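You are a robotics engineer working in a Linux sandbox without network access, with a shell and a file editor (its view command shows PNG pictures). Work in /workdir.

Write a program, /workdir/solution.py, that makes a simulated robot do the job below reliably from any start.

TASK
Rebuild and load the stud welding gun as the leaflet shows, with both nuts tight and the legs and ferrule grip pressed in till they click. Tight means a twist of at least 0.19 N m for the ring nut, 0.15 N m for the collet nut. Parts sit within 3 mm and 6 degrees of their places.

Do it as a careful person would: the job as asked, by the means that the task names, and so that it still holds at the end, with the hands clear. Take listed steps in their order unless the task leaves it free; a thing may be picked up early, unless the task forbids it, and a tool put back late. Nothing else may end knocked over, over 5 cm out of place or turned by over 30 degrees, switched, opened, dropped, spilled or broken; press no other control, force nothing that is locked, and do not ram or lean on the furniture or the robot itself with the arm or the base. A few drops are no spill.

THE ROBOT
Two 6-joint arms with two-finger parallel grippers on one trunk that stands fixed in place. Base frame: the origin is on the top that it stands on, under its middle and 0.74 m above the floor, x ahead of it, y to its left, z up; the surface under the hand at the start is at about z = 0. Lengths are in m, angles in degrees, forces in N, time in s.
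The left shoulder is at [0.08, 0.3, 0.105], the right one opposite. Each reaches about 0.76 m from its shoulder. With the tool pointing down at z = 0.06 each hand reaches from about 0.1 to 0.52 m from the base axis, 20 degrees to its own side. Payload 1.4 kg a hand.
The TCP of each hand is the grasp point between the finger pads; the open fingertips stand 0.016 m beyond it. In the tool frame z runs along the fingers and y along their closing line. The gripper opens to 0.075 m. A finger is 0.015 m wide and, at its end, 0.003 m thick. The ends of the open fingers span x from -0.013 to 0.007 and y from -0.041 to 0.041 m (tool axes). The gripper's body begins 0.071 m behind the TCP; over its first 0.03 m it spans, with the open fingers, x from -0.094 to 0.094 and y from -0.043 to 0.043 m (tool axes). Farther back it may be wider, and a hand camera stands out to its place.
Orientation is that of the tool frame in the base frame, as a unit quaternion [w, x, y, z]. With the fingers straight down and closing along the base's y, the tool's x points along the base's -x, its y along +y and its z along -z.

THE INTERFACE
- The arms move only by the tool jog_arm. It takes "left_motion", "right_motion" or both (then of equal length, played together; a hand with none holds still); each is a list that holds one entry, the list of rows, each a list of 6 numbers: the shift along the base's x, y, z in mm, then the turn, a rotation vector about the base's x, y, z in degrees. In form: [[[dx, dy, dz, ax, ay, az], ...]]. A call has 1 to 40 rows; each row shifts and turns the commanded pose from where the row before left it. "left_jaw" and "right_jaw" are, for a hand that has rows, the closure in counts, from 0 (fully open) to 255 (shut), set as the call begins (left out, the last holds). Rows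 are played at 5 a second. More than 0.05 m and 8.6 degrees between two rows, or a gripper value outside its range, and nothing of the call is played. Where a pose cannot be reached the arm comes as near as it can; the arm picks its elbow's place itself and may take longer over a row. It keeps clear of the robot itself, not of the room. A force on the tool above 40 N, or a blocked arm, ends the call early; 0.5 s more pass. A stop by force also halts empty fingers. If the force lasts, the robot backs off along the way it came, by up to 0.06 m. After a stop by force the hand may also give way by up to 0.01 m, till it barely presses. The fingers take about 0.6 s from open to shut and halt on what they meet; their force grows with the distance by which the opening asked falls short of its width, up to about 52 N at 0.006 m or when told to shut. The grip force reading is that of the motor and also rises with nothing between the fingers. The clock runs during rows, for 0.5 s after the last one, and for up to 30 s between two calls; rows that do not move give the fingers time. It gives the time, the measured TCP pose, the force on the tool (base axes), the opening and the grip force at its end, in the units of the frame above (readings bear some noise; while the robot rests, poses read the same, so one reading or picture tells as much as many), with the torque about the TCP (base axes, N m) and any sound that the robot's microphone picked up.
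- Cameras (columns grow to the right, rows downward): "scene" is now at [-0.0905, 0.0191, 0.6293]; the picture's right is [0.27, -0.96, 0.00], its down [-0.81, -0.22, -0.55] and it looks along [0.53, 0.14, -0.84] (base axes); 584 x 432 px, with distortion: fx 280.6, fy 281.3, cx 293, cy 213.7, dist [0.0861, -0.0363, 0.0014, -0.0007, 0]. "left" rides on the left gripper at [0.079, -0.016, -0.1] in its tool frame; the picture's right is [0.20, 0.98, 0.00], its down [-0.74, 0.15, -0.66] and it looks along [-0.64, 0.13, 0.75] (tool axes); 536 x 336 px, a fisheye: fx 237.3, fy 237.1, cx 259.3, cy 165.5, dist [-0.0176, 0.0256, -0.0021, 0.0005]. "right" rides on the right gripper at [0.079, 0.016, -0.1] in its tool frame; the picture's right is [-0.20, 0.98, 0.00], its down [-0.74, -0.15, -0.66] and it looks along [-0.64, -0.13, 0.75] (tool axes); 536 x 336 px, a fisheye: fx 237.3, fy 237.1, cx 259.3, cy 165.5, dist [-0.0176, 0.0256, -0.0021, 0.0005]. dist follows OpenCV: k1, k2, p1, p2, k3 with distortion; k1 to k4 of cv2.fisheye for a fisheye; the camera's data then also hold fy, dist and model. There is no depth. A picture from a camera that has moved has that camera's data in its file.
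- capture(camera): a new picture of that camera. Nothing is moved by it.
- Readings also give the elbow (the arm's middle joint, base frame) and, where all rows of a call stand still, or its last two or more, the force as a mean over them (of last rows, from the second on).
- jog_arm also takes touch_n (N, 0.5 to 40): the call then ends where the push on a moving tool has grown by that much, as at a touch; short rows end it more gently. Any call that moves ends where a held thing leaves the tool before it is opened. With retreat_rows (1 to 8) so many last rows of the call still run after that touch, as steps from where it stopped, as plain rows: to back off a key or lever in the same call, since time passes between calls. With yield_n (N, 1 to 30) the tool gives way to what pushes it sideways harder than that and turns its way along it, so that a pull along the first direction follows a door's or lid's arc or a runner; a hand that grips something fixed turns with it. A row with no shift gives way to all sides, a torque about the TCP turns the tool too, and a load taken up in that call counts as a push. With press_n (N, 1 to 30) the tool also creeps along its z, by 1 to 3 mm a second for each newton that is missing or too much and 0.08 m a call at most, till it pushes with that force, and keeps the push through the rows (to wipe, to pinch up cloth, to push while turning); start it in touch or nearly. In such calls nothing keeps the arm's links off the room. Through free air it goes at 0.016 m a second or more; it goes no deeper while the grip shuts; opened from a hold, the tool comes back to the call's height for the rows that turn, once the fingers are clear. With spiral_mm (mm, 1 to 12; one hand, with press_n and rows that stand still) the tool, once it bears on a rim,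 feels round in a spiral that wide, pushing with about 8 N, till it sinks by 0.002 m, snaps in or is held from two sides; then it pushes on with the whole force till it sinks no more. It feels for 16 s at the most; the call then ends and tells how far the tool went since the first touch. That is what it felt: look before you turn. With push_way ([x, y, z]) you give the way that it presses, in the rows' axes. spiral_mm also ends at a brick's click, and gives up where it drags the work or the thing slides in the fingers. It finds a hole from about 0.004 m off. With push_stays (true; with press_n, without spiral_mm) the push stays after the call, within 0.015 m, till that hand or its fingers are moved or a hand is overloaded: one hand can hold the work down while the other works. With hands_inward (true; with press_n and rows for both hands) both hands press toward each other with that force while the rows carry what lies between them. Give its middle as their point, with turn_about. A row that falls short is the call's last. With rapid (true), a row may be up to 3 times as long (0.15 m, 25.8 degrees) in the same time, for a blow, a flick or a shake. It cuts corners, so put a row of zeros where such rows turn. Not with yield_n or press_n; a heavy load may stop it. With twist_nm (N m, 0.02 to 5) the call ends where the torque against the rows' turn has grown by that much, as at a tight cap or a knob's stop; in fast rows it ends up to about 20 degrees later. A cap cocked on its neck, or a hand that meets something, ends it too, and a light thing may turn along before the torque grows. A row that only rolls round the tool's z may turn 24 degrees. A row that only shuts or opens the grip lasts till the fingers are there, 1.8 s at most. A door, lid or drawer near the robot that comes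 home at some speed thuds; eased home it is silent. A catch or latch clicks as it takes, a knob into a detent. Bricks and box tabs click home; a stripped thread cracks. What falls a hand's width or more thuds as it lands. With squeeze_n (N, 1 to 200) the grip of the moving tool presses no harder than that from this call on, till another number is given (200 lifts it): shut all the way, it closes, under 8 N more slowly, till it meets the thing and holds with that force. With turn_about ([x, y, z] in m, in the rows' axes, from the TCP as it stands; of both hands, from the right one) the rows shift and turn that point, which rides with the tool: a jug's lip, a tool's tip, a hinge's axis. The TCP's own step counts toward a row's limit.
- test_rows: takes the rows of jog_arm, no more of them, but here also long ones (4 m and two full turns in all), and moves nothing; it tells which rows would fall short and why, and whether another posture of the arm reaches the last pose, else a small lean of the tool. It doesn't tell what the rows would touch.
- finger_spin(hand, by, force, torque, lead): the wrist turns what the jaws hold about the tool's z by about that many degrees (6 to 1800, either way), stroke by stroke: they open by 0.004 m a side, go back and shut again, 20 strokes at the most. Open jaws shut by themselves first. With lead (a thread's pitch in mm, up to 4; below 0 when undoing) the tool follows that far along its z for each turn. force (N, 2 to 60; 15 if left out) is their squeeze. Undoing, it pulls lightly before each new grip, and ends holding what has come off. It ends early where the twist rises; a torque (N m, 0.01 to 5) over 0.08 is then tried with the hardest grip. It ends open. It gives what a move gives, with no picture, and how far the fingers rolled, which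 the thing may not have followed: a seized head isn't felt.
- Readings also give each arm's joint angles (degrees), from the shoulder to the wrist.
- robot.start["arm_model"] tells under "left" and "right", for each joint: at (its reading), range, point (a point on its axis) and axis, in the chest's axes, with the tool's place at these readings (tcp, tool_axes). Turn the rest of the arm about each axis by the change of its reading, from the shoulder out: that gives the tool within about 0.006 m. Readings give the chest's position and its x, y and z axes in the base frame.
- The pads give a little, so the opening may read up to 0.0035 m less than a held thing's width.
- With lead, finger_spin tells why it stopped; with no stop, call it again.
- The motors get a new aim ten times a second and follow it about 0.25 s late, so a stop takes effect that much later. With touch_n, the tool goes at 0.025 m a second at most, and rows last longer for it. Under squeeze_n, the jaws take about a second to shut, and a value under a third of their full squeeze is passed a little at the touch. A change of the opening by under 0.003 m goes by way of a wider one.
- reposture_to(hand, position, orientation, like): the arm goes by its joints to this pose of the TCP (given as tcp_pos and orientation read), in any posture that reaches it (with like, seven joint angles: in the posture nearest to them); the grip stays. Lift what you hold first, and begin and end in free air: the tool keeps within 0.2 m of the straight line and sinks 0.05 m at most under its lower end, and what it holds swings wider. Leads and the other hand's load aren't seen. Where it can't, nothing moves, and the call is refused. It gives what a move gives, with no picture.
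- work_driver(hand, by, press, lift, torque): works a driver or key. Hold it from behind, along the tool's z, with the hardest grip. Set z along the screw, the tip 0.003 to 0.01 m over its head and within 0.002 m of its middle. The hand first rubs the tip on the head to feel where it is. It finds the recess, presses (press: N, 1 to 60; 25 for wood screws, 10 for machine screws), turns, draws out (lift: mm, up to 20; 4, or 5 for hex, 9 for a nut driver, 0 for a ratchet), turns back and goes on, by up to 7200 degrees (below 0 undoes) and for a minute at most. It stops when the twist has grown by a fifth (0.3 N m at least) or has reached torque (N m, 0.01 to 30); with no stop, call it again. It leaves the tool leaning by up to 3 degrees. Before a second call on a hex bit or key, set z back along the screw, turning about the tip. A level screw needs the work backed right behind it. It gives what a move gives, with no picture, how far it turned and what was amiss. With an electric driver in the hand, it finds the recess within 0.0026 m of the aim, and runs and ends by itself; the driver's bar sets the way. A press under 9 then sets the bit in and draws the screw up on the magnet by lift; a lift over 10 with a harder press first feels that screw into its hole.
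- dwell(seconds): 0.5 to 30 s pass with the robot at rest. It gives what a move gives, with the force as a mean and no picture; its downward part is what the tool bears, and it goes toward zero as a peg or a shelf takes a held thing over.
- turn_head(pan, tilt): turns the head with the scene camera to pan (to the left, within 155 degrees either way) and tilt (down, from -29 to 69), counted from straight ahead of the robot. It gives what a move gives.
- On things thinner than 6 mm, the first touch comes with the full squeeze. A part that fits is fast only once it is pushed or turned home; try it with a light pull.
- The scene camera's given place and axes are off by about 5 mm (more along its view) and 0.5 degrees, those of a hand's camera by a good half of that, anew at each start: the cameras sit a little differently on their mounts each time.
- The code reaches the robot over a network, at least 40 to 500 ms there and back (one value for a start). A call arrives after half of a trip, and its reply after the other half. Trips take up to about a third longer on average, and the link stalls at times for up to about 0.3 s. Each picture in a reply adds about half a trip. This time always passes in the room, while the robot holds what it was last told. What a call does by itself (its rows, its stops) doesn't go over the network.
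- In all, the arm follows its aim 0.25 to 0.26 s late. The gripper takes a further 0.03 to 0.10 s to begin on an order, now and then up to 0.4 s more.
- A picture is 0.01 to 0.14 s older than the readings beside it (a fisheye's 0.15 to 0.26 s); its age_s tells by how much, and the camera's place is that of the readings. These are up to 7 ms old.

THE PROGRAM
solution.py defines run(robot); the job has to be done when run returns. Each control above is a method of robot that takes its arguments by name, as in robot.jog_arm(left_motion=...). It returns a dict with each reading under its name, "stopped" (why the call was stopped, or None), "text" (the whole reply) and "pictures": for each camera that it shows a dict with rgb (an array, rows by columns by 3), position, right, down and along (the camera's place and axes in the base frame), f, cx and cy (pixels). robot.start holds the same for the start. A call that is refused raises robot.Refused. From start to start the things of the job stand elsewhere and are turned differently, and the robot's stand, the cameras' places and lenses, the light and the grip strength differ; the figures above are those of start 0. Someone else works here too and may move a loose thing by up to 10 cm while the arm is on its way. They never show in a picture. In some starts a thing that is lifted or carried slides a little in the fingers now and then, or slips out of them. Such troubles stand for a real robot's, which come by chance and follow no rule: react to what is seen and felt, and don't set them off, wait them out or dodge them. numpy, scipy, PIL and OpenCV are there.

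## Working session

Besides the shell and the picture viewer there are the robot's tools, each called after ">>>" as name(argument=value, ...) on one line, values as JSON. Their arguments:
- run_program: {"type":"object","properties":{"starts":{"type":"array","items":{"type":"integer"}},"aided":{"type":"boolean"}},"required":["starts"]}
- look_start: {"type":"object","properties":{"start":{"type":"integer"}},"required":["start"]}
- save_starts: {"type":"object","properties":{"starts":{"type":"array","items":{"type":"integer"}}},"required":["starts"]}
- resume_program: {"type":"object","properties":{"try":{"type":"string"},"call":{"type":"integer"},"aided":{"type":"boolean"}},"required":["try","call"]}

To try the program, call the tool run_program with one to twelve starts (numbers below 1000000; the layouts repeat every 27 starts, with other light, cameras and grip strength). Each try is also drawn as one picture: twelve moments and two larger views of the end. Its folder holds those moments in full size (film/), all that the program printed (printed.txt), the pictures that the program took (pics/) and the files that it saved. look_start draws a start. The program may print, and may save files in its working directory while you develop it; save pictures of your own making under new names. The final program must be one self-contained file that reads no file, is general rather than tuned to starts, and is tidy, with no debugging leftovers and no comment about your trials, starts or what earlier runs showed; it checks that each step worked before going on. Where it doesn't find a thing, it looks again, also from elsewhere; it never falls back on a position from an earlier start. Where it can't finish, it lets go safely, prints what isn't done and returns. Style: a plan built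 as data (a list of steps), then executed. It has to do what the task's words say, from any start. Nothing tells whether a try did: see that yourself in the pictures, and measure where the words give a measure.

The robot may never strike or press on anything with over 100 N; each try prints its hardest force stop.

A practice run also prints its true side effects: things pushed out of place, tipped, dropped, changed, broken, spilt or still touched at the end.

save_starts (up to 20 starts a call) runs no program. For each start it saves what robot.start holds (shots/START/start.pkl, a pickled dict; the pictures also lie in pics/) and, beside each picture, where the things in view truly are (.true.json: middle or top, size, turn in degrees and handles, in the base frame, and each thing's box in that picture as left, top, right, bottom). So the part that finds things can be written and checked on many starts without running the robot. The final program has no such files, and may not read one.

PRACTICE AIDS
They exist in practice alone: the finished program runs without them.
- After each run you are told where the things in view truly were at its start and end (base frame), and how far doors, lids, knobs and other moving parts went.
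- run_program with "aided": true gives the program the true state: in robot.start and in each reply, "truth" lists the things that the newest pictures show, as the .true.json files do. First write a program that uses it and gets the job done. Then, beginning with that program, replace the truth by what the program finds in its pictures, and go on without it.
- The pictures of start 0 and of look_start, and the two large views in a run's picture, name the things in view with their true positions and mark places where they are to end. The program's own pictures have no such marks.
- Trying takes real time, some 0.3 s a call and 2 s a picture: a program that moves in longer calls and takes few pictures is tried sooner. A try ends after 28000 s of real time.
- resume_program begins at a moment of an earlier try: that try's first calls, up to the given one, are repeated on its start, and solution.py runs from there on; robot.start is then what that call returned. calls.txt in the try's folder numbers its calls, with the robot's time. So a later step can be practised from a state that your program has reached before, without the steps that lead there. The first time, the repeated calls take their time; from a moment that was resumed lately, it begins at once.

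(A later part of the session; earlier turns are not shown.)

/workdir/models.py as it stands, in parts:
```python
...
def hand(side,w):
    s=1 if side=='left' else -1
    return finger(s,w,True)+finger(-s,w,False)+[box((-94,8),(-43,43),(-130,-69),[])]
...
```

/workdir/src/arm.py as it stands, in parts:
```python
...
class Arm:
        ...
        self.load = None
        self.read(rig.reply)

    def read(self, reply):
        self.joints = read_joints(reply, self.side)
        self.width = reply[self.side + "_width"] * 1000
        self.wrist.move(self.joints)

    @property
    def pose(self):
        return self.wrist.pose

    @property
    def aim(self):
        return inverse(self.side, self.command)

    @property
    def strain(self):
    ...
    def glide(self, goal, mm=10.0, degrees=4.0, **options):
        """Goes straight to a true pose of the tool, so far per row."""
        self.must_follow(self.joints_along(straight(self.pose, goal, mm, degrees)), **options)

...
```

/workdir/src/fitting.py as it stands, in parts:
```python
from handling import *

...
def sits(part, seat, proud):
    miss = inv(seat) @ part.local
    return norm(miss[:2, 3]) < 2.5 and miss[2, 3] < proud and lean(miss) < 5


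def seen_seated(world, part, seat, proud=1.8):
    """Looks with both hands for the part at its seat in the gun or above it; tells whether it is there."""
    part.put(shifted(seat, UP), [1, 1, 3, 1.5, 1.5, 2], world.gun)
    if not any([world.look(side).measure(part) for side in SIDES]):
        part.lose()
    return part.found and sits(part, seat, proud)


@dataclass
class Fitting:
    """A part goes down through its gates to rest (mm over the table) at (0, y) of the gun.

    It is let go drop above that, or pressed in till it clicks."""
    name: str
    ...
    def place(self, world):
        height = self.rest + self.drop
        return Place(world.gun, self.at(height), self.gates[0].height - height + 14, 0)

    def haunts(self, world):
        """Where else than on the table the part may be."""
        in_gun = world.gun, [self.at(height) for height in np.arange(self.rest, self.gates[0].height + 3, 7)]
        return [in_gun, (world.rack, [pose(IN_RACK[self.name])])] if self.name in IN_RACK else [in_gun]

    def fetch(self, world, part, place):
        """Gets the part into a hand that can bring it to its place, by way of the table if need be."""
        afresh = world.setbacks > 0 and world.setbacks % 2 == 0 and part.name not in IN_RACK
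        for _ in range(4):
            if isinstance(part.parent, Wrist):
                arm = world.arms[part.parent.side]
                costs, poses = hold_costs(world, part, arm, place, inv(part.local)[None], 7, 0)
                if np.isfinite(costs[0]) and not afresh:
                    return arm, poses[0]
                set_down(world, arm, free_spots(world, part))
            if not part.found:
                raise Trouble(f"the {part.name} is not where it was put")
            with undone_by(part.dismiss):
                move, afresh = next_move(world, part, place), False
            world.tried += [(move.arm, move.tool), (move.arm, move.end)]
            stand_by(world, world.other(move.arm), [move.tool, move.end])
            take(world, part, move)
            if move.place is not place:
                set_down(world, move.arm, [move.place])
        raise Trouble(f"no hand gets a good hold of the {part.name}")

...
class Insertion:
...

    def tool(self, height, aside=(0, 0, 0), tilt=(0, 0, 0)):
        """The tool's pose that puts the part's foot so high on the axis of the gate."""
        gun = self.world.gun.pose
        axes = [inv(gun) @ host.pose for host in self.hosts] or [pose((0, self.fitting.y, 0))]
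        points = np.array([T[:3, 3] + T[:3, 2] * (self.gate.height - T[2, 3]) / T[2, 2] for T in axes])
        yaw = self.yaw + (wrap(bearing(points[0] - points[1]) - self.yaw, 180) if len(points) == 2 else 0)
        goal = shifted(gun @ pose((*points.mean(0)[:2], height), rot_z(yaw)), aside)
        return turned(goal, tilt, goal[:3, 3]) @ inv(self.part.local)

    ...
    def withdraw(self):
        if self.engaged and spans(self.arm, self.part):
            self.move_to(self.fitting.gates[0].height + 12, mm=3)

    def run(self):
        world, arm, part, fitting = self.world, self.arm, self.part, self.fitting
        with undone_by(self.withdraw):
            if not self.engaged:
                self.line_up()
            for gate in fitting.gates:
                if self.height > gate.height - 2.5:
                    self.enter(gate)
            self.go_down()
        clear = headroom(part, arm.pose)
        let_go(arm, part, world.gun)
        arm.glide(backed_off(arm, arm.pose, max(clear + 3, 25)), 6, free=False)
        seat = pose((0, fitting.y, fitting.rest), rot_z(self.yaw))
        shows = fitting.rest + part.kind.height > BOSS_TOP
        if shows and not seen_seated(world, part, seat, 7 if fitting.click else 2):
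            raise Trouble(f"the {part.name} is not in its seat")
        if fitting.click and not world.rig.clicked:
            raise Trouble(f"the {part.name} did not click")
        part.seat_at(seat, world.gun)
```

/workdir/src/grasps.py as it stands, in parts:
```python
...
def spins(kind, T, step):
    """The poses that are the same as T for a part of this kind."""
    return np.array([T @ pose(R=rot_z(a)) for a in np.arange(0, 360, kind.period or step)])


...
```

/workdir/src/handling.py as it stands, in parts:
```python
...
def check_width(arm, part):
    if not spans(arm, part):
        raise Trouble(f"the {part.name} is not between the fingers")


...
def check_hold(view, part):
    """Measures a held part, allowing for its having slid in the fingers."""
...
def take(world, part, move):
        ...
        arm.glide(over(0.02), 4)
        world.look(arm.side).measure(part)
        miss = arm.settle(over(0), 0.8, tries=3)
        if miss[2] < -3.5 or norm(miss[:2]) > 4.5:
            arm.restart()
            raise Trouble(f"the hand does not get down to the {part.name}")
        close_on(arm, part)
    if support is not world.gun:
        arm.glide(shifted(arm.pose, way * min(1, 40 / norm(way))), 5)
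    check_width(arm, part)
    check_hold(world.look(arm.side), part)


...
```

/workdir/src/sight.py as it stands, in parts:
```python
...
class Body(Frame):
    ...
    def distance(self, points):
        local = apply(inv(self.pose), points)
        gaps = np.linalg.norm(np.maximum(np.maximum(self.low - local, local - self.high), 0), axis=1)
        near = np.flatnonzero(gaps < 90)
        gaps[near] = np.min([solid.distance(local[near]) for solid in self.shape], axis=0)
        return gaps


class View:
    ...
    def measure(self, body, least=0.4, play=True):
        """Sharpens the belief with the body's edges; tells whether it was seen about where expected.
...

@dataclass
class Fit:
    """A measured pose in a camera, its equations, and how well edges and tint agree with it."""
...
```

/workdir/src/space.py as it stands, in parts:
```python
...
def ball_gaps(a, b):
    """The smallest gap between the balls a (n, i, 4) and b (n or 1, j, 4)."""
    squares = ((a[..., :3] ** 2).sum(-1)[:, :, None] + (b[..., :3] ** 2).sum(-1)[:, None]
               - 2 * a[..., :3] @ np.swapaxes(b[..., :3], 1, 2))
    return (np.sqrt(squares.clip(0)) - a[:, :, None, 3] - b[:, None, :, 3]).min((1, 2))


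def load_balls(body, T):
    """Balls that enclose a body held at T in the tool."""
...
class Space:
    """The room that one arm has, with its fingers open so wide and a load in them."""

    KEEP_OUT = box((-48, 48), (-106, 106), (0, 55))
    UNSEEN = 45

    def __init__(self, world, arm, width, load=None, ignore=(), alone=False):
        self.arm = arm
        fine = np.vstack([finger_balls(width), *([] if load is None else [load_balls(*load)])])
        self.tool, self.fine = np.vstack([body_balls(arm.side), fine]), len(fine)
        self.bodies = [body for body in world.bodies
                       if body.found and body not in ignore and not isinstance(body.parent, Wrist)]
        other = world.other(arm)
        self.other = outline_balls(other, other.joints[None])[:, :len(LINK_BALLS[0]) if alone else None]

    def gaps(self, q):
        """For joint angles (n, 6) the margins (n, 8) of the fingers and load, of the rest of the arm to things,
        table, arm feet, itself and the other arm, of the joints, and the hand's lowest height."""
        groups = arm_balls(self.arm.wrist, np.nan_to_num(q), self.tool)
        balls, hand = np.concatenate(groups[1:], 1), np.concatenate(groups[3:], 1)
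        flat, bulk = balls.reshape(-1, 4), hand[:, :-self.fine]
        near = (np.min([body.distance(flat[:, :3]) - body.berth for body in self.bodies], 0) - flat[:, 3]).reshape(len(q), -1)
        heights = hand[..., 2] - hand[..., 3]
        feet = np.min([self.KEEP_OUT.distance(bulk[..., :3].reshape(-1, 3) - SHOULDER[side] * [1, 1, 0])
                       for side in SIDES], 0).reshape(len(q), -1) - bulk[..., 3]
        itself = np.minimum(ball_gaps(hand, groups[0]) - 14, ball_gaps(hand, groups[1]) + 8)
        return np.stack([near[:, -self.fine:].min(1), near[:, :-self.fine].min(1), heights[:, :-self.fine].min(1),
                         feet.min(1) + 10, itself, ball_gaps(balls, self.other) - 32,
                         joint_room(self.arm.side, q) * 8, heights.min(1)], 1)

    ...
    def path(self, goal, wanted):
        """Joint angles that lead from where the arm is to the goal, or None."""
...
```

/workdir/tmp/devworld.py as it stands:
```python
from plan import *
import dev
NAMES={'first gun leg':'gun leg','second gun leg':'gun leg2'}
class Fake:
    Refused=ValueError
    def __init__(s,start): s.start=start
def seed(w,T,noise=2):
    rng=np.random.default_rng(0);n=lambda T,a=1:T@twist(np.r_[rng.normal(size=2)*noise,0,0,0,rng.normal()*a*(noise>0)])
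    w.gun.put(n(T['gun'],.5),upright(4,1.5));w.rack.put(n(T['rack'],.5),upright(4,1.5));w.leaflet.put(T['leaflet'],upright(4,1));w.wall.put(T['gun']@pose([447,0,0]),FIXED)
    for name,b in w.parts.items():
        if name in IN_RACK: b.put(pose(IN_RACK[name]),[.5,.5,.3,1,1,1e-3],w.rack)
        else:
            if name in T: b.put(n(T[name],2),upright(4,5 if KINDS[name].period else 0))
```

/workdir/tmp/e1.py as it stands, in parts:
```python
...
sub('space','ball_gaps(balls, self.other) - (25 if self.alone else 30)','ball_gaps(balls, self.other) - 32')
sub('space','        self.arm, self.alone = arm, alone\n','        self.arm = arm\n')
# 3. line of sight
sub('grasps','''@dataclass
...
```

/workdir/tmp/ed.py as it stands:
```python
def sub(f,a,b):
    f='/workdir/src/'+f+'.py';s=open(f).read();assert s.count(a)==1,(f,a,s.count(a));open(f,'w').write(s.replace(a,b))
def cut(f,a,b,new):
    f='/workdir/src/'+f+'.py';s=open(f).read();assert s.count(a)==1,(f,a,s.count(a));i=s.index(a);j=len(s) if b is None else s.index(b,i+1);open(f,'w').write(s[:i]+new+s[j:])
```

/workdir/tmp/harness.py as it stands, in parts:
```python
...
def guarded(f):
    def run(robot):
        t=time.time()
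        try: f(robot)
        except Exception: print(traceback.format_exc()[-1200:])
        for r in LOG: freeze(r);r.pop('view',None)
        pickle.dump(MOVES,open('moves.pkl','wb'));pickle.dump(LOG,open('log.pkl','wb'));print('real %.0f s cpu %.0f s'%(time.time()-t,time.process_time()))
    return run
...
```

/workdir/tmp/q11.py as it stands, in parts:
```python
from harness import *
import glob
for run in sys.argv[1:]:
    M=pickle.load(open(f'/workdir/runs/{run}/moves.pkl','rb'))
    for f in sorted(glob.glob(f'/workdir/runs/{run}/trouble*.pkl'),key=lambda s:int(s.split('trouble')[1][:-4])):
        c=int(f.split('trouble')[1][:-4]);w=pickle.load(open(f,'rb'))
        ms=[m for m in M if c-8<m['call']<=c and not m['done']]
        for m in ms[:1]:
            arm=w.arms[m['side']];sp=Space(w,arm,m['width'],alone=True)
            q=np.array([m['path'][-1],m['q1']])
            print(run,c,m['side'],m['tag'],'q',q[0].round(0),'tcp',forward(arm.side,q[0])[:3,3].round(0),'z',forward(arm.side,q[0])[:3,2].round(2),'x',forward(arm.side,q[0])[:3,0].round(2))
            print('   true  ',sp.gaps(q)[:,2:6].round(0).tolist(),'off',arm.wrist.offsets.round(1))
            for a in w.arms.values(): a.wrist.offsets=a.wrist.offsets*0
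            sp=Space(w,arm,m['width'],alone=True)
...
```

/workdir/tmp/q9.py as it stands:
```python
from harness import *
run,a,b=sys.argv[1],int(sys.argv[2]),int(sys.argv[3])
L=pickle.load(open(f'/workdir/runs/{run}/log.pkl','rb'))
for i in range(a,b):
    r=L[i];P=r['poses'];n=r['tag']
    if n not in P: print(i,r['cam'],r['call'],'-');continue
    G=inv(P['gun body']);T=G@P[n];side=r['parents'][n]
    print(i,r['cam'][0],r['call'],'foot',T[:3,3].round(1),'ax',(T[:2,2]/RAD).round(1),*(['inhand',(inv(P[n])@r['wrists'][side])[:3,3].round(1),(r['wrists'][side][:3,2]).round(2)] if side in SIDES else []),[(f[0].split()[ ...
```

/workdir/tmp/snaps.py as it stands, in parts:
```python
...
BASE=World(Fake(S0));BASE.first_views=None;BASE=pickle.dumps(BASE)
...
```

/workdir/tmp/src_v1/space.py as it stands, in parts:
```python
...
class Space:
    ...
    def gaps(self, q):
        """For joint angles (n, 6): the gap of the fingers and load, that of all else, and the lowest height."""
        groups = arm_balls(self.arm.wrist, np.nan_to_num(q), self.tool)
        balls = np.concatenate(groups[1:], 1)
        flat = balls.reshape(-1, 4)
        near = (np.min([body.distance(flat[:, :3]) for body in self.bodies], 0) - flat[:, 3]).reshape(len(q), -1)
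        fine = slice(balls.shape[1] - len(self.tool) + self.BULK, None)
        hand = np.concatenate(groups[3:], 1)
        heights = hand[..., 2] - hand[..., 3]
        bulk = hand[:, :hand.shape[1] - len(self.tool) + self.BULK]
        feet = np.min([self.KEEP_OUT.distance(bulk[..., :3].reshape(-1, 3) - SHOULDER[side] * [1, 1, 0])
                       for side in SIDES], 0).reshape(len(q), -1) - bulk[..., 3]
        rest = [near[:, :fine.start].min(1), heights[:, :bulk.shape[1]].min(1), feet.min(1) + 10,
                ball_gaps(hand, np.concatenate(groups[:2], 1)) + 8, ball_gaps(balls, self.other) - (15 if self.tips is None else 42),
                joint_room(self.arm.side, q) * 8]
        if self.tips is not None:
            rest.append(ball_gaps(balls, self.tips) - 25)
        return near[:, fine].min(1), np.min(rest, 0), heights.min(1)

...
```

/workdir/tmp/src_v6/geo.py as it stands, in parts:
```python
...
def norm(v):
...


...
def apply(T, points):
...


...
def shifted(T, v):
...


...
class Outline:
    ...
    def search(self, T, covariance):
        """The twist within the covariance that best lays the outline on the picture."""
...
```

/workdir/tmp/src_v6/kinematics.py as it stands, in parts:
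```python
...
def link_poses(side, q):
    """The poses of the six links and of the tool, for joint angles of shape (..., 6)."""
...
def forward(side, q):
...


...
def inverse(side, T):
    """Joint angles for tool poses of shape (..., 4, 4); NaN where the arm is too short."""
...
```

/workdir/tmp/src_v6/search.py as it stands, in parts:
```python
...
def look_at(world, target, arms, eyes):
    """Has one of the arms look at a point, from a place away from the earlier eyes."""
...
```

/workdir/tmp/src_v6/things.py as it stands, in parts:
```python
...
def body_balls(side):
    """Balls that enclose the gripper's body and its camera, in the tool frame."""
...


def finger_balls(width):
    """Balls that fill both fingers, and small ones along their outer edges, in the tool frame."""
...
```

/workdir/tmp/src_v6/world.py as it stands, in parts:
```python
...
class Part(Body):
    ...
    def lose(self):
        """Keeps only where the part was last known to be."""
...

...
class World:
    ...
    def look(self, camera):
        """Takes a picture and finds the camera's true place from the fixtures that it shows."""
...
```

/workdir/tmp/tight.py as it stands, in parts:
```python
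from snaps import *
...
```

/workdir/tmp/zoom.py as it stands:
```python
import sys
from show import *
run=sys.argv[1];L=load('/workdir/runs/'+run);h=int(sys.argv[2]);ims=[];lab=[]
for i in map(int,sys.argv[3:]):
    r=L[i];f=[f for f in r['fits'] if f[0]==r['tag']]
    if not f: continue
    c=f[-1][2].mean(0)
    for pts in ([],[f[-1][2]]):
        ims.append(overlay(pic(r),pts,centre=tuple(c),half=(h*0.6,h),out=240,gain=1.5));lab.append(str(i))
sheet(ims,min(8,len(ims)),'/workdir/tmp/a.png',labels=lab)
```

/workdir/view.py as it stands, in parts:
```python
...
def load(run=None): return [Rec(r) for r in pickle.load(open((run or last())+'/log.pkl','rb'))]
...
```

```bash
cd /workdir && cat > tmp/q14.py <<'EOF'
from snaps import *
from scipy.optimize import least_squares
B,F=pickle.load(open('/workdir/tmp/selfcol.pkl','rb'))
own=np.array([b[0] for b in B]);qb=np.array([(b[1]+b[2])/2 for b in B]);fo=np.array([f[0] for f in F])[::5];qf=np.array([f[1] for f in F])[::5]
fb=finger_balls(40);tool=np.vstack([body_balls('left'),fb[::2]])
def balls(q,own):
    P=link_poses('left',q).copy();P[...,1,3]-=np.where(own,300,-300)[:,None];P[...,0,3]-=60
    out=[]
    for i,b in [(3,LINK_BALLS[3]),(4,LINK_BALLS[4]),(5,LINK_BALLS[5]),(6,tool)]:
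        b=np.array(b,float);c=np.einsum('nij,kj->nki',P[:,i,:3,:3],b[:,:3])+P[:,i,None,:3,3]
        out.append(np.concatenate([c,np.broadcast_to(b[:,3:],c.shape[:2]+(1,))],-1))
    return np.concatenate(out,1)
Bb,Bf=balls(qb,own),balls(qf,fo);nb=4+len(body_balls('left'))
def boxd(p,lo,hi):
    d=np.maximum(lo-p,p-hi);return np.linalg.norm(d.clip(0),axis=-1)+np.minimum(d.max(-1),0)
def model(x,b,full=False):
    c=b[...,:3]
    d1=boxd(c,np.array([-100,-x[1],-100]),np.array([x[0],x[1],x[2]]))
    a=np.hypot(c[...,0]-x[4],c[...,1])-x[3];h=c[...,2]-x[5];d2=np.hypot(a.clip(0),h.clip(0))+np.minimum(np.maximum(a,h),0)
    m=np.where(np.arange(b.shape[1])<nb,x[6],x[7])
    d=np.stack([d1,d2],-1)-(b[...,3]+m)[...,None]
    return d if full else d.min((1,2))
best=None;rng=np.random.default_rng(0)
for tr in range(6):
    x0=np.array([40,102,60,45,0,150,15,15.])+rng.normal(size=8)*8
    r=least_squares(lambda x:np.concatenate([model(x,Bb),0.7*model(x,Bf).clip(None,0),0.05*(x-x0)]),x0,loss='soft_l1',f_scale=3,max_nfev=60)
    x=r.x;print('cost %.0f'%r.cost,np.percentile(model(x,Bb),[0,5,25,75,95,100]).round(0),model(x,Bf).min().round(),x.round())
    if best is None or r.cost<best.cost: best=r
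x=best.x;d=model(x,Bb,True);k=d.reshape(len(d),-1).argmin(1);res=model(x,Bb)
import matplotlib
EOF
cat >> tmp/q14.py <<'EOF'
EOF
sed -i '$d' tmp/q14.py; cat >> tmp/q14.py <<'EOF'
for i in np.argsort(res)[list(range(10))+list(range(-14,0))]:
    j=k[i]//2;print('%.0f'%res[i],'own' if own[i] else 'oth','box' if k[i]%2==0 else 'cyl',(tool[j-4] if j>=4 else j).round() if j>=4 else j,Bb[i,j,:3].round(),'tcp',(forward('left',qb[i])[:3,3]-(60,300 if own[i] else -300,0)).round(),forward('left',qb[i])[:3,2].round(1))
EOF
time ./py tmp/q14.py
```

```text
cost 1109 [-9. -7. -2.  3. 10. 35.] -7.0 [102. 172. 119. 131.   2. 180. -71. -63.]
cost 848 [-10.  -6.  -2.   3.   7.  17.] -7.0 [108. 177. 124. 113.  23. 225. -78. -68.]
cost 1077 [-9. -6. -2.  3. 10. 35.] -7.0 [108. 178. 125. 138.   2. 186. -78. -69.]
cost 862 [-9. -6. -2.  3.  7. 18.] -7.0 [104. 174. 121. 110.  22. 222. -75. -65.]
cost 1255 [-8. -6. -2.  3. 10. 42.] -8.0 [102. 170. 119. 133.   8. 142. -71. -62.]
cost 1089 [-9. -6. -2.  3. 11. 31.] -7.0 [106. 177. 125. 136.   4. 189. -77. -68.]
-10 own cyl [  81.  -16. -106.   22.] [ 67. -16. 155.] tcp [103. -88.  47.] [-0.  0. -1.]
-9 own box [ -0. -22.   3.   3.] [ 33. 103.  49.] tcp [ 50. 117.  52.] [-0.1  0.1 -1. ]
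-8 own cyl [  81.  -16. -106.   22.] [ 69.  15. 127.] tcp [ 82. -90.  44.] [-0.  -0.2 -1. ]
-8 own box [ 4. 23. -5.  4.] [ 32. 104.  52.] tcp [ 39. 127.  47.] [ 0. -0. -1.]
-7 own box [-6. 22.  3.  3.] [ 27. 105.  47.] tcp [ 44. 120.  50.] [-0.1  0.1 -1. ]
-7 own box [  3.  25. -15.   5.] [ 28. 105.  54.] tcp [ 37. 128.  41.] [-0.2  0.2 -0.9]
-7 oth box [ -5. -21.  14.   1.] [ 30. 104.  33.] tcp [53. 94. 39.] [-0.6 -0.4 -0.7]
-6 own box [-3. 22.  9.  2.] [  35. -103.   46.] tcp [  43. -123.   55.] [-0.1 -0.  -1. ]
-6 own box [ -3. -23.  -5.   4.] [-27. 107.  54.] tcp [-41. 126.  49.] [-0.1 -0.  -1. ]
-6 oth box [ 7. 21. 14.  1.] [ 32. 104.  51.] tcp [ 15. 119.  65.] [-0.3 -0.7 -0.6]
5 oth box [  3. -21.  14.   1.] [19. 93. 62.] tcp [42. 95. 72.] [-0.3 -0.8 -0.6]
5 own cyl [ 11. -39. -51.   0.] [ 72. -10. 100.] tcp [117. -28.  57.] [ 0.1 -0.4 -0.9]
5 oth box [ -8. -22.   9.   2.] [ 15. 117.  59.] tcp [ 38. 110.  62.] [-0.4 -0.4 -0.8]
5 oth box [-1. 21. 14.  1.] [46. 93. 40.] tcp [ 47. 116.  52.] [-0.5 -0.2 -0.8]
5 own box [-3. 22.  9.  2.] [-39. -90.  63.] tcp [ -57. -103.   72.] [-0.1  0.2 -1. ]
6 own box [  3. -21.  14.   1.] [47. 66. 36.] tcp [57. 85. 49.] [-0.2  0.  -1. ]
7 oth box [ -8. -22.   9.   2.] [  1. 118.  61.] tcp [ 23. 130.  65.] [ 0.  -0.5 -0.9]
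9 own box [ -5. -21.  14.   1.] [ 42. 101.  66.] tcp [ 21. 101.  81.] [-0.  -0.1 -1. ]
10 own cyl [  81.  -16. -106.   22.] [ -2.  48. 179.] tcp [ 40. 123.  76.] [ 0.  0. -1.]
10 own cyl [  81.  -16. -106.   22.] [ 34.  39. 179.] tcp [123.  12.  83.] [ 0.1 -0.1 -1. ]
10 oth box [  81.  -16. -106.   22.] [62. 70. 51.] tcp [184.  14.  59.] [ 0.7 -0.4 -0.6]
11 own cyl [-47.  30. -57.  11.] [71. 47. 90.] tcp [125.  18.  39.] [ 0.1 -0.1 -1. ]
11 own box [ 5. 22.  3.  3.] [ -44. -124.   64.] tcp [ -48. -101.   68.] [-0.2  0.  -1. ]
17 own cyl [  81.  -16. -106.   22.] [ 40.  -9. 187.] tcp [100. -59.  77.] [-0.  0. -1.]
real	0m24.177s
user	0m24.022s
sys	0m0.188s
```

```bash
cd /workdir && cat > tmp/e2.py <<'EOF'
import sys; sys.path.insert(0,'/workdir/tmp')
from ed import *
sub('space','''    KEEP_OUT = box((-48, 48), (-106, 106), (0, 55))
''','''    KEEP_OUT = box((22, 98), (193, 407), (0, 54))
''')
sub('space','''        fine = np.vstack([finger_balls(width), *([] if load is None else [load_balls(*load)])])
        self.tool, self.fine = np.vstack([body_balls(arm.side), fine]), len(fine)
''','''        body, fingers = body_balls(arm.side), finger_balls(width)
        self.tool = np.vstack([body, fingers, *([] if load is None else [load_balls(*load)])])
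        self.fine, self.guarded = len(self.tool) - len(body), np.vstack([body - (0, 0, 0, 8), fingers[::2]])
''')
sub('space','''    def gaps(self, q):
''','''    def foot_gaps(self, q):
        """The gap between the hand as it is read and the room round the arms' feet, which the robot keeps it out of."""
        T = forward(self.arm.side, q)
        centres = (self.guarded[:, :3] @ np.swapaxes(T[:, :3, :3], 1, 2) + T[:, None, :3, 3]).reshape(-1, 3)
        centres[:, 1] = np.abs(centres[:, 1])
        return (self.KEEP_OUT.distance(centres).reshape(len(q), -1) - self.guarded[:, 3]).min(1)

    def gaps(self, q):
''')
sub('space','''        flat, bulk = balls.reshape(-1, 4), hand[:, :-self.fine]
''','''        flat = balls.reshape(-1, 4)
''')
cut('space','''        feet = np.min([self.KEEP_OUT''','''        itself =''','')
sub('space','feet.min(1) + 10, itself','self.foot_gaps(np.nan_to_num(q)), itself')
EOF
python3 tmp/e2.py && cat > tmp/q15.py <<'EOF'
from snaps import *
B,F=pickle.load(open('/workdir/tmp/selfcol.pkl','rb'))
w=pickle.loads(BASE)
for a in w.arms.values(): a.wrist.offsets=a.wrist.offsets*0
w.arms['right'].joints=np.array([-60.,*TUCKED])
sp=Space(w,w.arms['left'],40,alone=True)
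for own in 1,0:
    b=np.array([x[1] for x in B if x[0]==own]);f=np.array([x[1] for x in F if x[0]==own])
    gb=sp.gaps(b);gf=sp.gaps(f)
    print('own',own,'feet at block',np.percentile(gb[:,3],[0,5,25,50,75,95,100]).round(0),'free',np.percentile(gf[:,3],[0,1,5]).round(0))
    k=gb[:,3]>3
    print('   rest',sorted(zip(gb[k,5-own].round().astype(int).tolist(),gb[k,3].round().astype(int).tolist()))[::-1][:25],'free',np.percentile(gf[:,5-own],[0,1,5]).round(0))
D=pickle.load(open('/workdir/runs/042_start0/probe.pkl','rb'))
o=[]
sp2=Space(w,w.arms['left'],40)
for i,(G,t) in enumerate(D):
    m=re.search(r'\(row (\d+): ([^;]*);',t)
    if m and 'other arm' in m.group(2) and int(m.group(1))>9:
        q=inverse('left',G[int(m.group(1))])[None];o.append((int(sp.gaps(q)[0,5]),int(sp2.gaps(q)[0,5])))
print(sorted(o)[::-1])
EOF
./py tmp/q15.py; ./py tmp/q11.py 041_start264 040_start205 | grep -v "^04.*(leg|stud)"
```

```text
own 1 feet at block [-8. -5. -2.  1.  6. 43. 75.] free [-6.  2. 11.]
   rest [(22, 5), (14, 4), (13, 4), (10, 4), (8, 3), (2, 7), (1, 4), (1, 3), (-1, 4), (-2, 3), (-4, 10), (-4, 5), (-4, 4), (-6, 72), (-8, 40), (-8, 4), (-9, 4), (-11, 15), (-14, 5), (-15, 10), (-16, 32), (-17, 75), (-18, 41), (-18, 35), (-18, 23)] free [-24. -15.  -5.]
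own 0 feet at block [-8. -5. -0.  2.  3.  6.  9.] free [-6.  2.  8.]
   rest [(38, 3), (23, 4), (23, 4), (19, 9), (19, 6), (17, 5), (16, 6), (15, 4), (10, 5), (10, 4), (6, 5), (4, 6), (3, 3), (0, 6), (0, 3), (-1, 8), (-3, 3), (-17, 5), (-25, 5)] free [-25. -11.   3.]
[(82, -14), (79, -16), (73, -25), (64, -15), (58, -13), (54, -16), (52, -10), (48, -32), (41, -33), (37, -31), (36, -11), (35, -26), (31, -30), (30, -26), (25, -35), (24, -21), (24, -25), (18, -21), (18, -23), (17, -28), (17, -30), (17, -42), (16, -27), (16, -27), (16, -34), (14, -28), (10, -31), (7, -32), (6, -20), (-1, -30), (-3, -30), (-4, -45), (-9, -33), (-19, -19)]
041_start264 197 left dust bellows q [-55. -24.  56. -26. -20. -94.] tcp [122. 183.  23.] z [-0.33 -0.12 -0.94] x [ 0.79  0.5  -0.35]
   true   [[73.0, -7.0, 19.0, 297.0], [83.0, -3.0, 21.0, 296.0]] off [-0.2  0.2 -0.5 -3.5 -0.3 -0.9 -4.7  2.9  1.9]
   nominal [[71.0, -7.0, 7.0, 310.0], [82.0, -3.0, 8.0, 309.0]]
041_start264 209 left dust bellows q [-78. -26.  53. -21.  26. 100.] tcp [119. 179.  41.] z [ 0.4   0.19 -0.9 ] x [-0.84 -0.3  -0.44]
   true   [[80.0, -2.0, 18.0, 284.0], [86.0, -0.0, 17.0, 283.0]] off [-0.2  0.2 -0.5 -3.5 -0.4 -0.9 -4.8  2.8  1.9]
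   nominal [[75.0, -2.0, 6.0, 292.0], [81.0, -0.0, 5.0, 292.0]]
041_start264 225 right dust bellows q [ 86.  41. -25. -28. -17. -62.] tcp [103. 172.  47.] z [ 0.31  0.17 -0.94] x [-0.87 -0.35 -0.35]
   true   [[92.0, -3.0, 176.0, 10.0], [100.0, -2.0, 174.0, 11.0]] off [-1.1 -0.3 -0.5  0.9 -0.8 -1.5  4.8  6.2 -1.4]
   nominal [[90.0, -3.0, 176.0, 4.0], [98.0, -2.0, 175.0, 5.0]]
041_start264 477 left long weld stud q [ 15. -35.  -5. -12.  -0.  -0.] tcp [234. 347. 342.] z [ 0.76  0.2  -0.62] x [-0.59 -0.16 -0.79]
   true   [[325.0, 276.0, 109.0, 474.0], [326.0, 276.0, 112.0, 474.0]] off [ 0.3  0.  -0.3 -3.6 -0.6 -1.3 -7.   1.5  2.5]
   nominal [[320.0, 276.0, 99.0, 478.0], [321.0, 276.0, 101.0, 479.0]]
040_start205 548 right first gun leg q [ 46. -11.   9. -27. -15. -20.] tcp [ 284. -109.  206.] z [ 0.52  0.16 -0.84] x [-0.77 -0.34 -0.54]
   true   [[230.0, 183.0, 141.0, 343.0], [326.0, 276.0, 105.0, 456.0]] off [-0.2 -0.4 -0.1 -2.   0.1 -1.8 -8.8  6.7  2.9]
   nominal [[226.0, 183.0, 134.0, 345.0], [321.0, 276.0, 97.0, 460.0]]
040_start205 726 left ceramic ferrule q [-76.  34.   1. -75. -31. -37.] tcp [ 122. -223.   30.] z [-0.37 -0.65 -0.66] x [ 0.4   0.53 -0.75]
   true   [[12.0, 2.0, 192.0, -10.0], [19.0, 7.0, 192.0, 2.0]] off [  1.2   0.3   0.2  -1.4  -1.1  -4.1 -16.7   4.2   6. ]
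   nominal [[9.0, 2.0, 192.0, -12.0], [16.0, 7.0, 192.0, 0.0]]
```

```bash
cd /workdir && cat > tmp/e3.py <<'EOF'
import sys; sys.path.insert(0,'/workdir/tmp')
from ed import *
sub('space','box((22, 98), (193, 407), (0, 54))','box((20, 100), (191, 409), (0, 56))')
sub('space','ball_gaps(balls, self.other) - 32','ball_gaps(balls, self.other) - (22 if self.alone else 30)')
sub('space','        self.arm = arm\n','        self.arm, self.alone = arm, alone\n')
# second opinion on a seat
cut('fitting','def seen_seated','@dataclass\nclass Fitting','''def seen_seated(world, part, seat, proud=1.8):
    """Looks for the part at its seat in the gun or above it, in doubt also from elsewhere; tells whether it is there."""
    eyes, target = [arm.pose[:3, 3] for arm in world.arms.values()], apply(world.gun.pose @ seat, part.middle)
    for views in map(world.look, SIDES), (look_at(world, target, world.arms.values(), eyes) for _ in range(3)):
        part.put(shifted(seat, UP), [1, 1, 3, 1.5, 1.5, 2], world.gun)
        if not any([view.measure(part) for view in views]):
            part.lose()
        elif sits(part, seat, proud):
            return True
    return False


''')
sub('fitting','''    def haunts(self, world):''','''    def engages(self, world, part):
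        x, y, z = apply(inv(world.gun.pose), part.position)
        return np.hypot(x, y - self.y) < 6 and z < self.gates[0].height + 8

    def haunts(self, world):''')
sub('fitting','''                arm = world.arms[part.parent.side]
''','''                arm = world.arms[part.parent.side]
                if self.engages(world, part):
                    return arm, max(spins(part.kind, place.pose, 10), key=lambda T: T[:3, 0] @ part.pose[:3, 0])
''')
cut('fitting','''    @property
    def engaged(self):''','''    def tool(self''','')
sub('fitting','if self.engaged and spans','if self.fitting.engages(self.world, self.part) and spans')
sub('fitting','if not self.engaged:','if not fitting.engages(world, part):')
sub('handling','''        arm.glide(shifted(arm.pose, way * min(1, 40 / norm(way))), 5)
    check_width(arm, part)
    check_hold(world.look(arm.side), part)
''','''        arm.glide(shifted(arm.pose, way * min(1, 40 / norm(way))), 5)
        check_width(arm, part)
        check_hold(world.look(arm.side), part)
''')
EOF
python3 tmp/e3.py; cat tmp/snaps.py; cat devworld.py tmp/devworld.py 2>/dev/null | head -40; (./py tmp/tight.py 0 1 2 3 4 5 6 7 8 9 10 11 12 13 14 15 > tmp/t1.txt 2>&1 & ./py tmp/tight.py 16 17 18 19 20 21 22 23 24 25 26 > tmp/t2.txt 2>&1; wait; cat tmp/t1.txt tmp/t2.txt | grep -v "s $")
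```

```text
from dev import *
from devworld import *
Ls=pickle.load(open('/workdir/tmp/layouts.pkl','rb'));S0=start(0)
def picture(png,data):
    g,f,c,k,fe=data;return Picture(dict(right=g[:3,0],down=g[:3,1],along=g[:3,2],position=g[:3,3]/1000,rgb=cv2.imdecode(png,1),f=f[0],fy=f[1],cx=c[0],cy=c[1],dist=k[:5 if not fe else 4],model='fisheye' if fe else None))
BASE=World(Fake(S0));BASE.first_views=None;BASE=pickle.dumps(BASE)
def replay(snap,fresh=False,colours=None):
    c,st,png,data=snap;belief,cams,bodies,arms=pickle.loads(st);w=pickle.loads(BASE);p=picture(png,data);w.table_colours={} if colours is None else colours
    if fresh:
        w.head.local=p.given
        for k,(wr,q,wd) in arms.items(): a=w.arms[k];a.joints=a.wrist.joints=q;a.width=wd
    else:
        w.belief,w.cameras,w.bodies=belief,cams,bodies;w.gun,w.rack,w.leaflet,w.wall=bodies[:4];w.fixtures=bodies[:7];w.parts={b.name:b for b in bodies[7:]};w.head=cams['scene'].parent
        for k,(wr,q,wd) in arms.items(): a=w.arms[k];a.wrist=wr;a.joints=q;a.width=wd
    for b in w.parts.values(): b.kind=KINDS[b.name]
    return w,View(w,c,p)
def runs(pre='033'): return [(int(d.split('start')[1]),pickle.load(open(d+'/snaps.pkl','rb'))) for d in sorted(glob.glob('/workdir/runs/%s*'%pre))]
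def err(b,T): d=untwist(inv(T)@b.pose);return '%s(%.0f,%.0f,%.1f)'%('' if b.found else 'NO',d[0],d[1],d[5])
from plan import *
import dev
NAMES={'first gun leg':'gun leg','second gun leg':'gun leg2'}
class Fake:
    Refused=ValueError
    def __init__(s,start): s.start=start
def seed(w,T,noise=2):
    rng=np.random.default_rng(0);n=lambda T,a=1:T@twist(np.r_[rng.normal(size=2)*noise,0,0,0,rng.normal()*a*(noise>0)])
    w.gun.put(n(T['gun'],.5),upright(4,1.5));w.rack.put(n(T['rack'],.5),upright(4,1.5));w.leaflet.put(T['leaflet'],upright(4,1));w.wall.put(T['gun']@pose([447,0,0]),FIXED)
    for name,b in w.parts.items():
        if name in IN_RACK: b.put(pose(IN_RACK[name]),[.5,.5,.3,1,1,1e-3],w.rack)
        else:
            if name in T: b.put(n(T[name],2),upright(4,5 if KINDS[name].period else 0))
2 8s nut r c28 f29.9 r5.9 j44 w12 roll0
9 9s nut l c52 f36.7 r13.0 j18 w12 roll0 via | plate l c28 f35.1 r6.7 j39 w12 roll0
10 11s plate l c50 f31.3 r9.0 j37 w12 roll0 via
15 10s piston l c43 f36.2 r2.2 j6 w8 roll5 | grip l c28 f19.8 r7.8 j8 w12 roll0
16 12s ferrule l c42 f12.7 r5.1 j49 w12 roll0
20 28s spring l c50 f3.4 r-0.4 j47 w6 roll0
21 17s nut l c30 f3.8 r12.4 j32 w8 roll5
24 9s plate r c23 f3.5 r23.8 j51 w12 roll0
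25 17s ferrule l c39 f17.9 r4.8 j20 w8 roll-5
```

```bash
cd /workdir && cat tmp/q10.py; ./py tmp/q9.py 041_start258 133 149; ./py tmp/zoom.py 041_start258 60 135 136 137 138 139 140 141 142 143 144 145 146
```

```text
from harness import *
for run,c in [('040_start236',504),('040_start236',520),('040_start209',214),('040_start205',726)]:
    w=pickle.load(open(f'/workdir/runs/{run}/trouble{c}.pkl','rb'));M=pickle.load(open(f'/workdir/runs/{run}/moves.pkl','rb'));print(run,c)
    for m in M:
        if c-9<m['call']<=c:
            arm=w.arms[m['side']];sp=Space(w,arm,m['width'],alone=True,ignore=[p for p in w.parts.values() if p.name==m['tag']]);T=arm.wrist.true(m['q1']);G=arm.wrist.true(m['path'][-1])
            print(m['call'],m['side'][0],m['q1'].round(),'miss',(m['path'][-1]-m['q1']).round(1),T[:3,3].round(),(G-T)[:3,3].round(1),sp.gaps(m['path'][-1][None])[0].round().astype(int))
133 l 456 foot [  0.   -0.  195.5] ax [ 0. -0.] [('body', 0.75), ('body', 0.76), ('grip', 0.85)]
134 r 457 foot [  0.1   0.1 194.5] ax [0.1 0.7] [('body', 0.9), ('grip', 0.79)]
135 r 459 foot [ -27.5 -328.    -0.5] ax [-0.4  0.1] [('body', 0.36), ('body', 0.65), ('ferrule', 0.81), ('ferrule', 0.82), ('ferrule', 0.82)]
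136 r 461 foot [ -26.1 -327.8   -0.5] ax [-0.4  0.1] [('body', 0.64), ('body', 0.68), ('ferrule', 0.6), ('ferrule', 0.62)]
137 r 463 foot [ -25.6 -328.2   -0.4] ax [-0.4  0.1] [('body', 0.6), ('body', 0.64), ('ferrule', 0.58), ('ferrule', 0.59)]
138 r 473 foot [ -26.1 -329.1   -0.4] ax [-0.4  0. ] [('body', 0.67), ('body', 0.68), ('ferrule', 0.8), ('ferrule', 0.8)]
139 r 475 foot [ -25.8 -329.1   -0.4] ax [-0.4 -0. ] [('body', 0.67), ('body', 0.68), ('ferrule', 0.59), ('ferrule', 0.6)]
140 r 478 foot [ -25.8 -328.7   -0.4] ax [-0.4 -0. ] [('body', 0.66), ('body', 0.69), ('ferrule', 0.57), ('ferrule', 0.57)]
141 r 484 foot [ -35.3 -350.2   31.1] ax [-0.4 -0.4] inhand [-2.8 -7.8 22.8] [ 0.24  0.67 -0.7 ] [('body', 0.67), ('body', 0.67), ('ferrule', 0.6), ('ferrule', 0.6)]
142 r 487 foot [ -2.1 -12.1 215.3] ax [ 0.1 18.4] inhand [ -4.1 -10.6  43.9] [-0.01  0.7  -0.72] [('body', 0.71), ('body', 0.78), ('ferrule', 0.59), ('ferrule', 0.71)]
143 l 488 foot [ -2.1 -12.1 215.3] ax [ 0.1 18.4] inhand [ -4.1 -10.6  43.9] [-0.01  0.7  -0.72] [('body', 0.72), ('body', 0.72), ('ferrule', 0.13)]
144 r 490 foot [  4.2   0.7 232.4] ax [ 0.2 -2.6] inhand [-3.2 -8.  37.3] [-0.    0.89 -0.46] [('ferrule', 0.48), ('ferrule', 0.48)]
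145 l 491 foot [  2.6   1.5 231.6] ax [ 0.2 -3.7] inhand [-3.1 -7.8 37.5] [-0.    0.89 -0.46] [('body', 0.72), ('body', 0.72), ('ferrule', 0.42)]
146 l 500 foot [  0.  -0. 207.] ax [ 0. -0.] [('body', 0.72), ('body', 0.72), ('ferrule', 0.6), ('ferrule', 0.6)]
147 r 501 foot [  0.    0.  205.3] ax [-0.1  0.6] [('ferrule', 0.76), ('ferrule', 0.76)]Traceback (most recent call last):
  File "/workdir/tmp/q9.py", line 5, in <module>
    r=L[i];P=r['poses'];n=r['tag']
      ~^^^
IndexError: list index out of range
```

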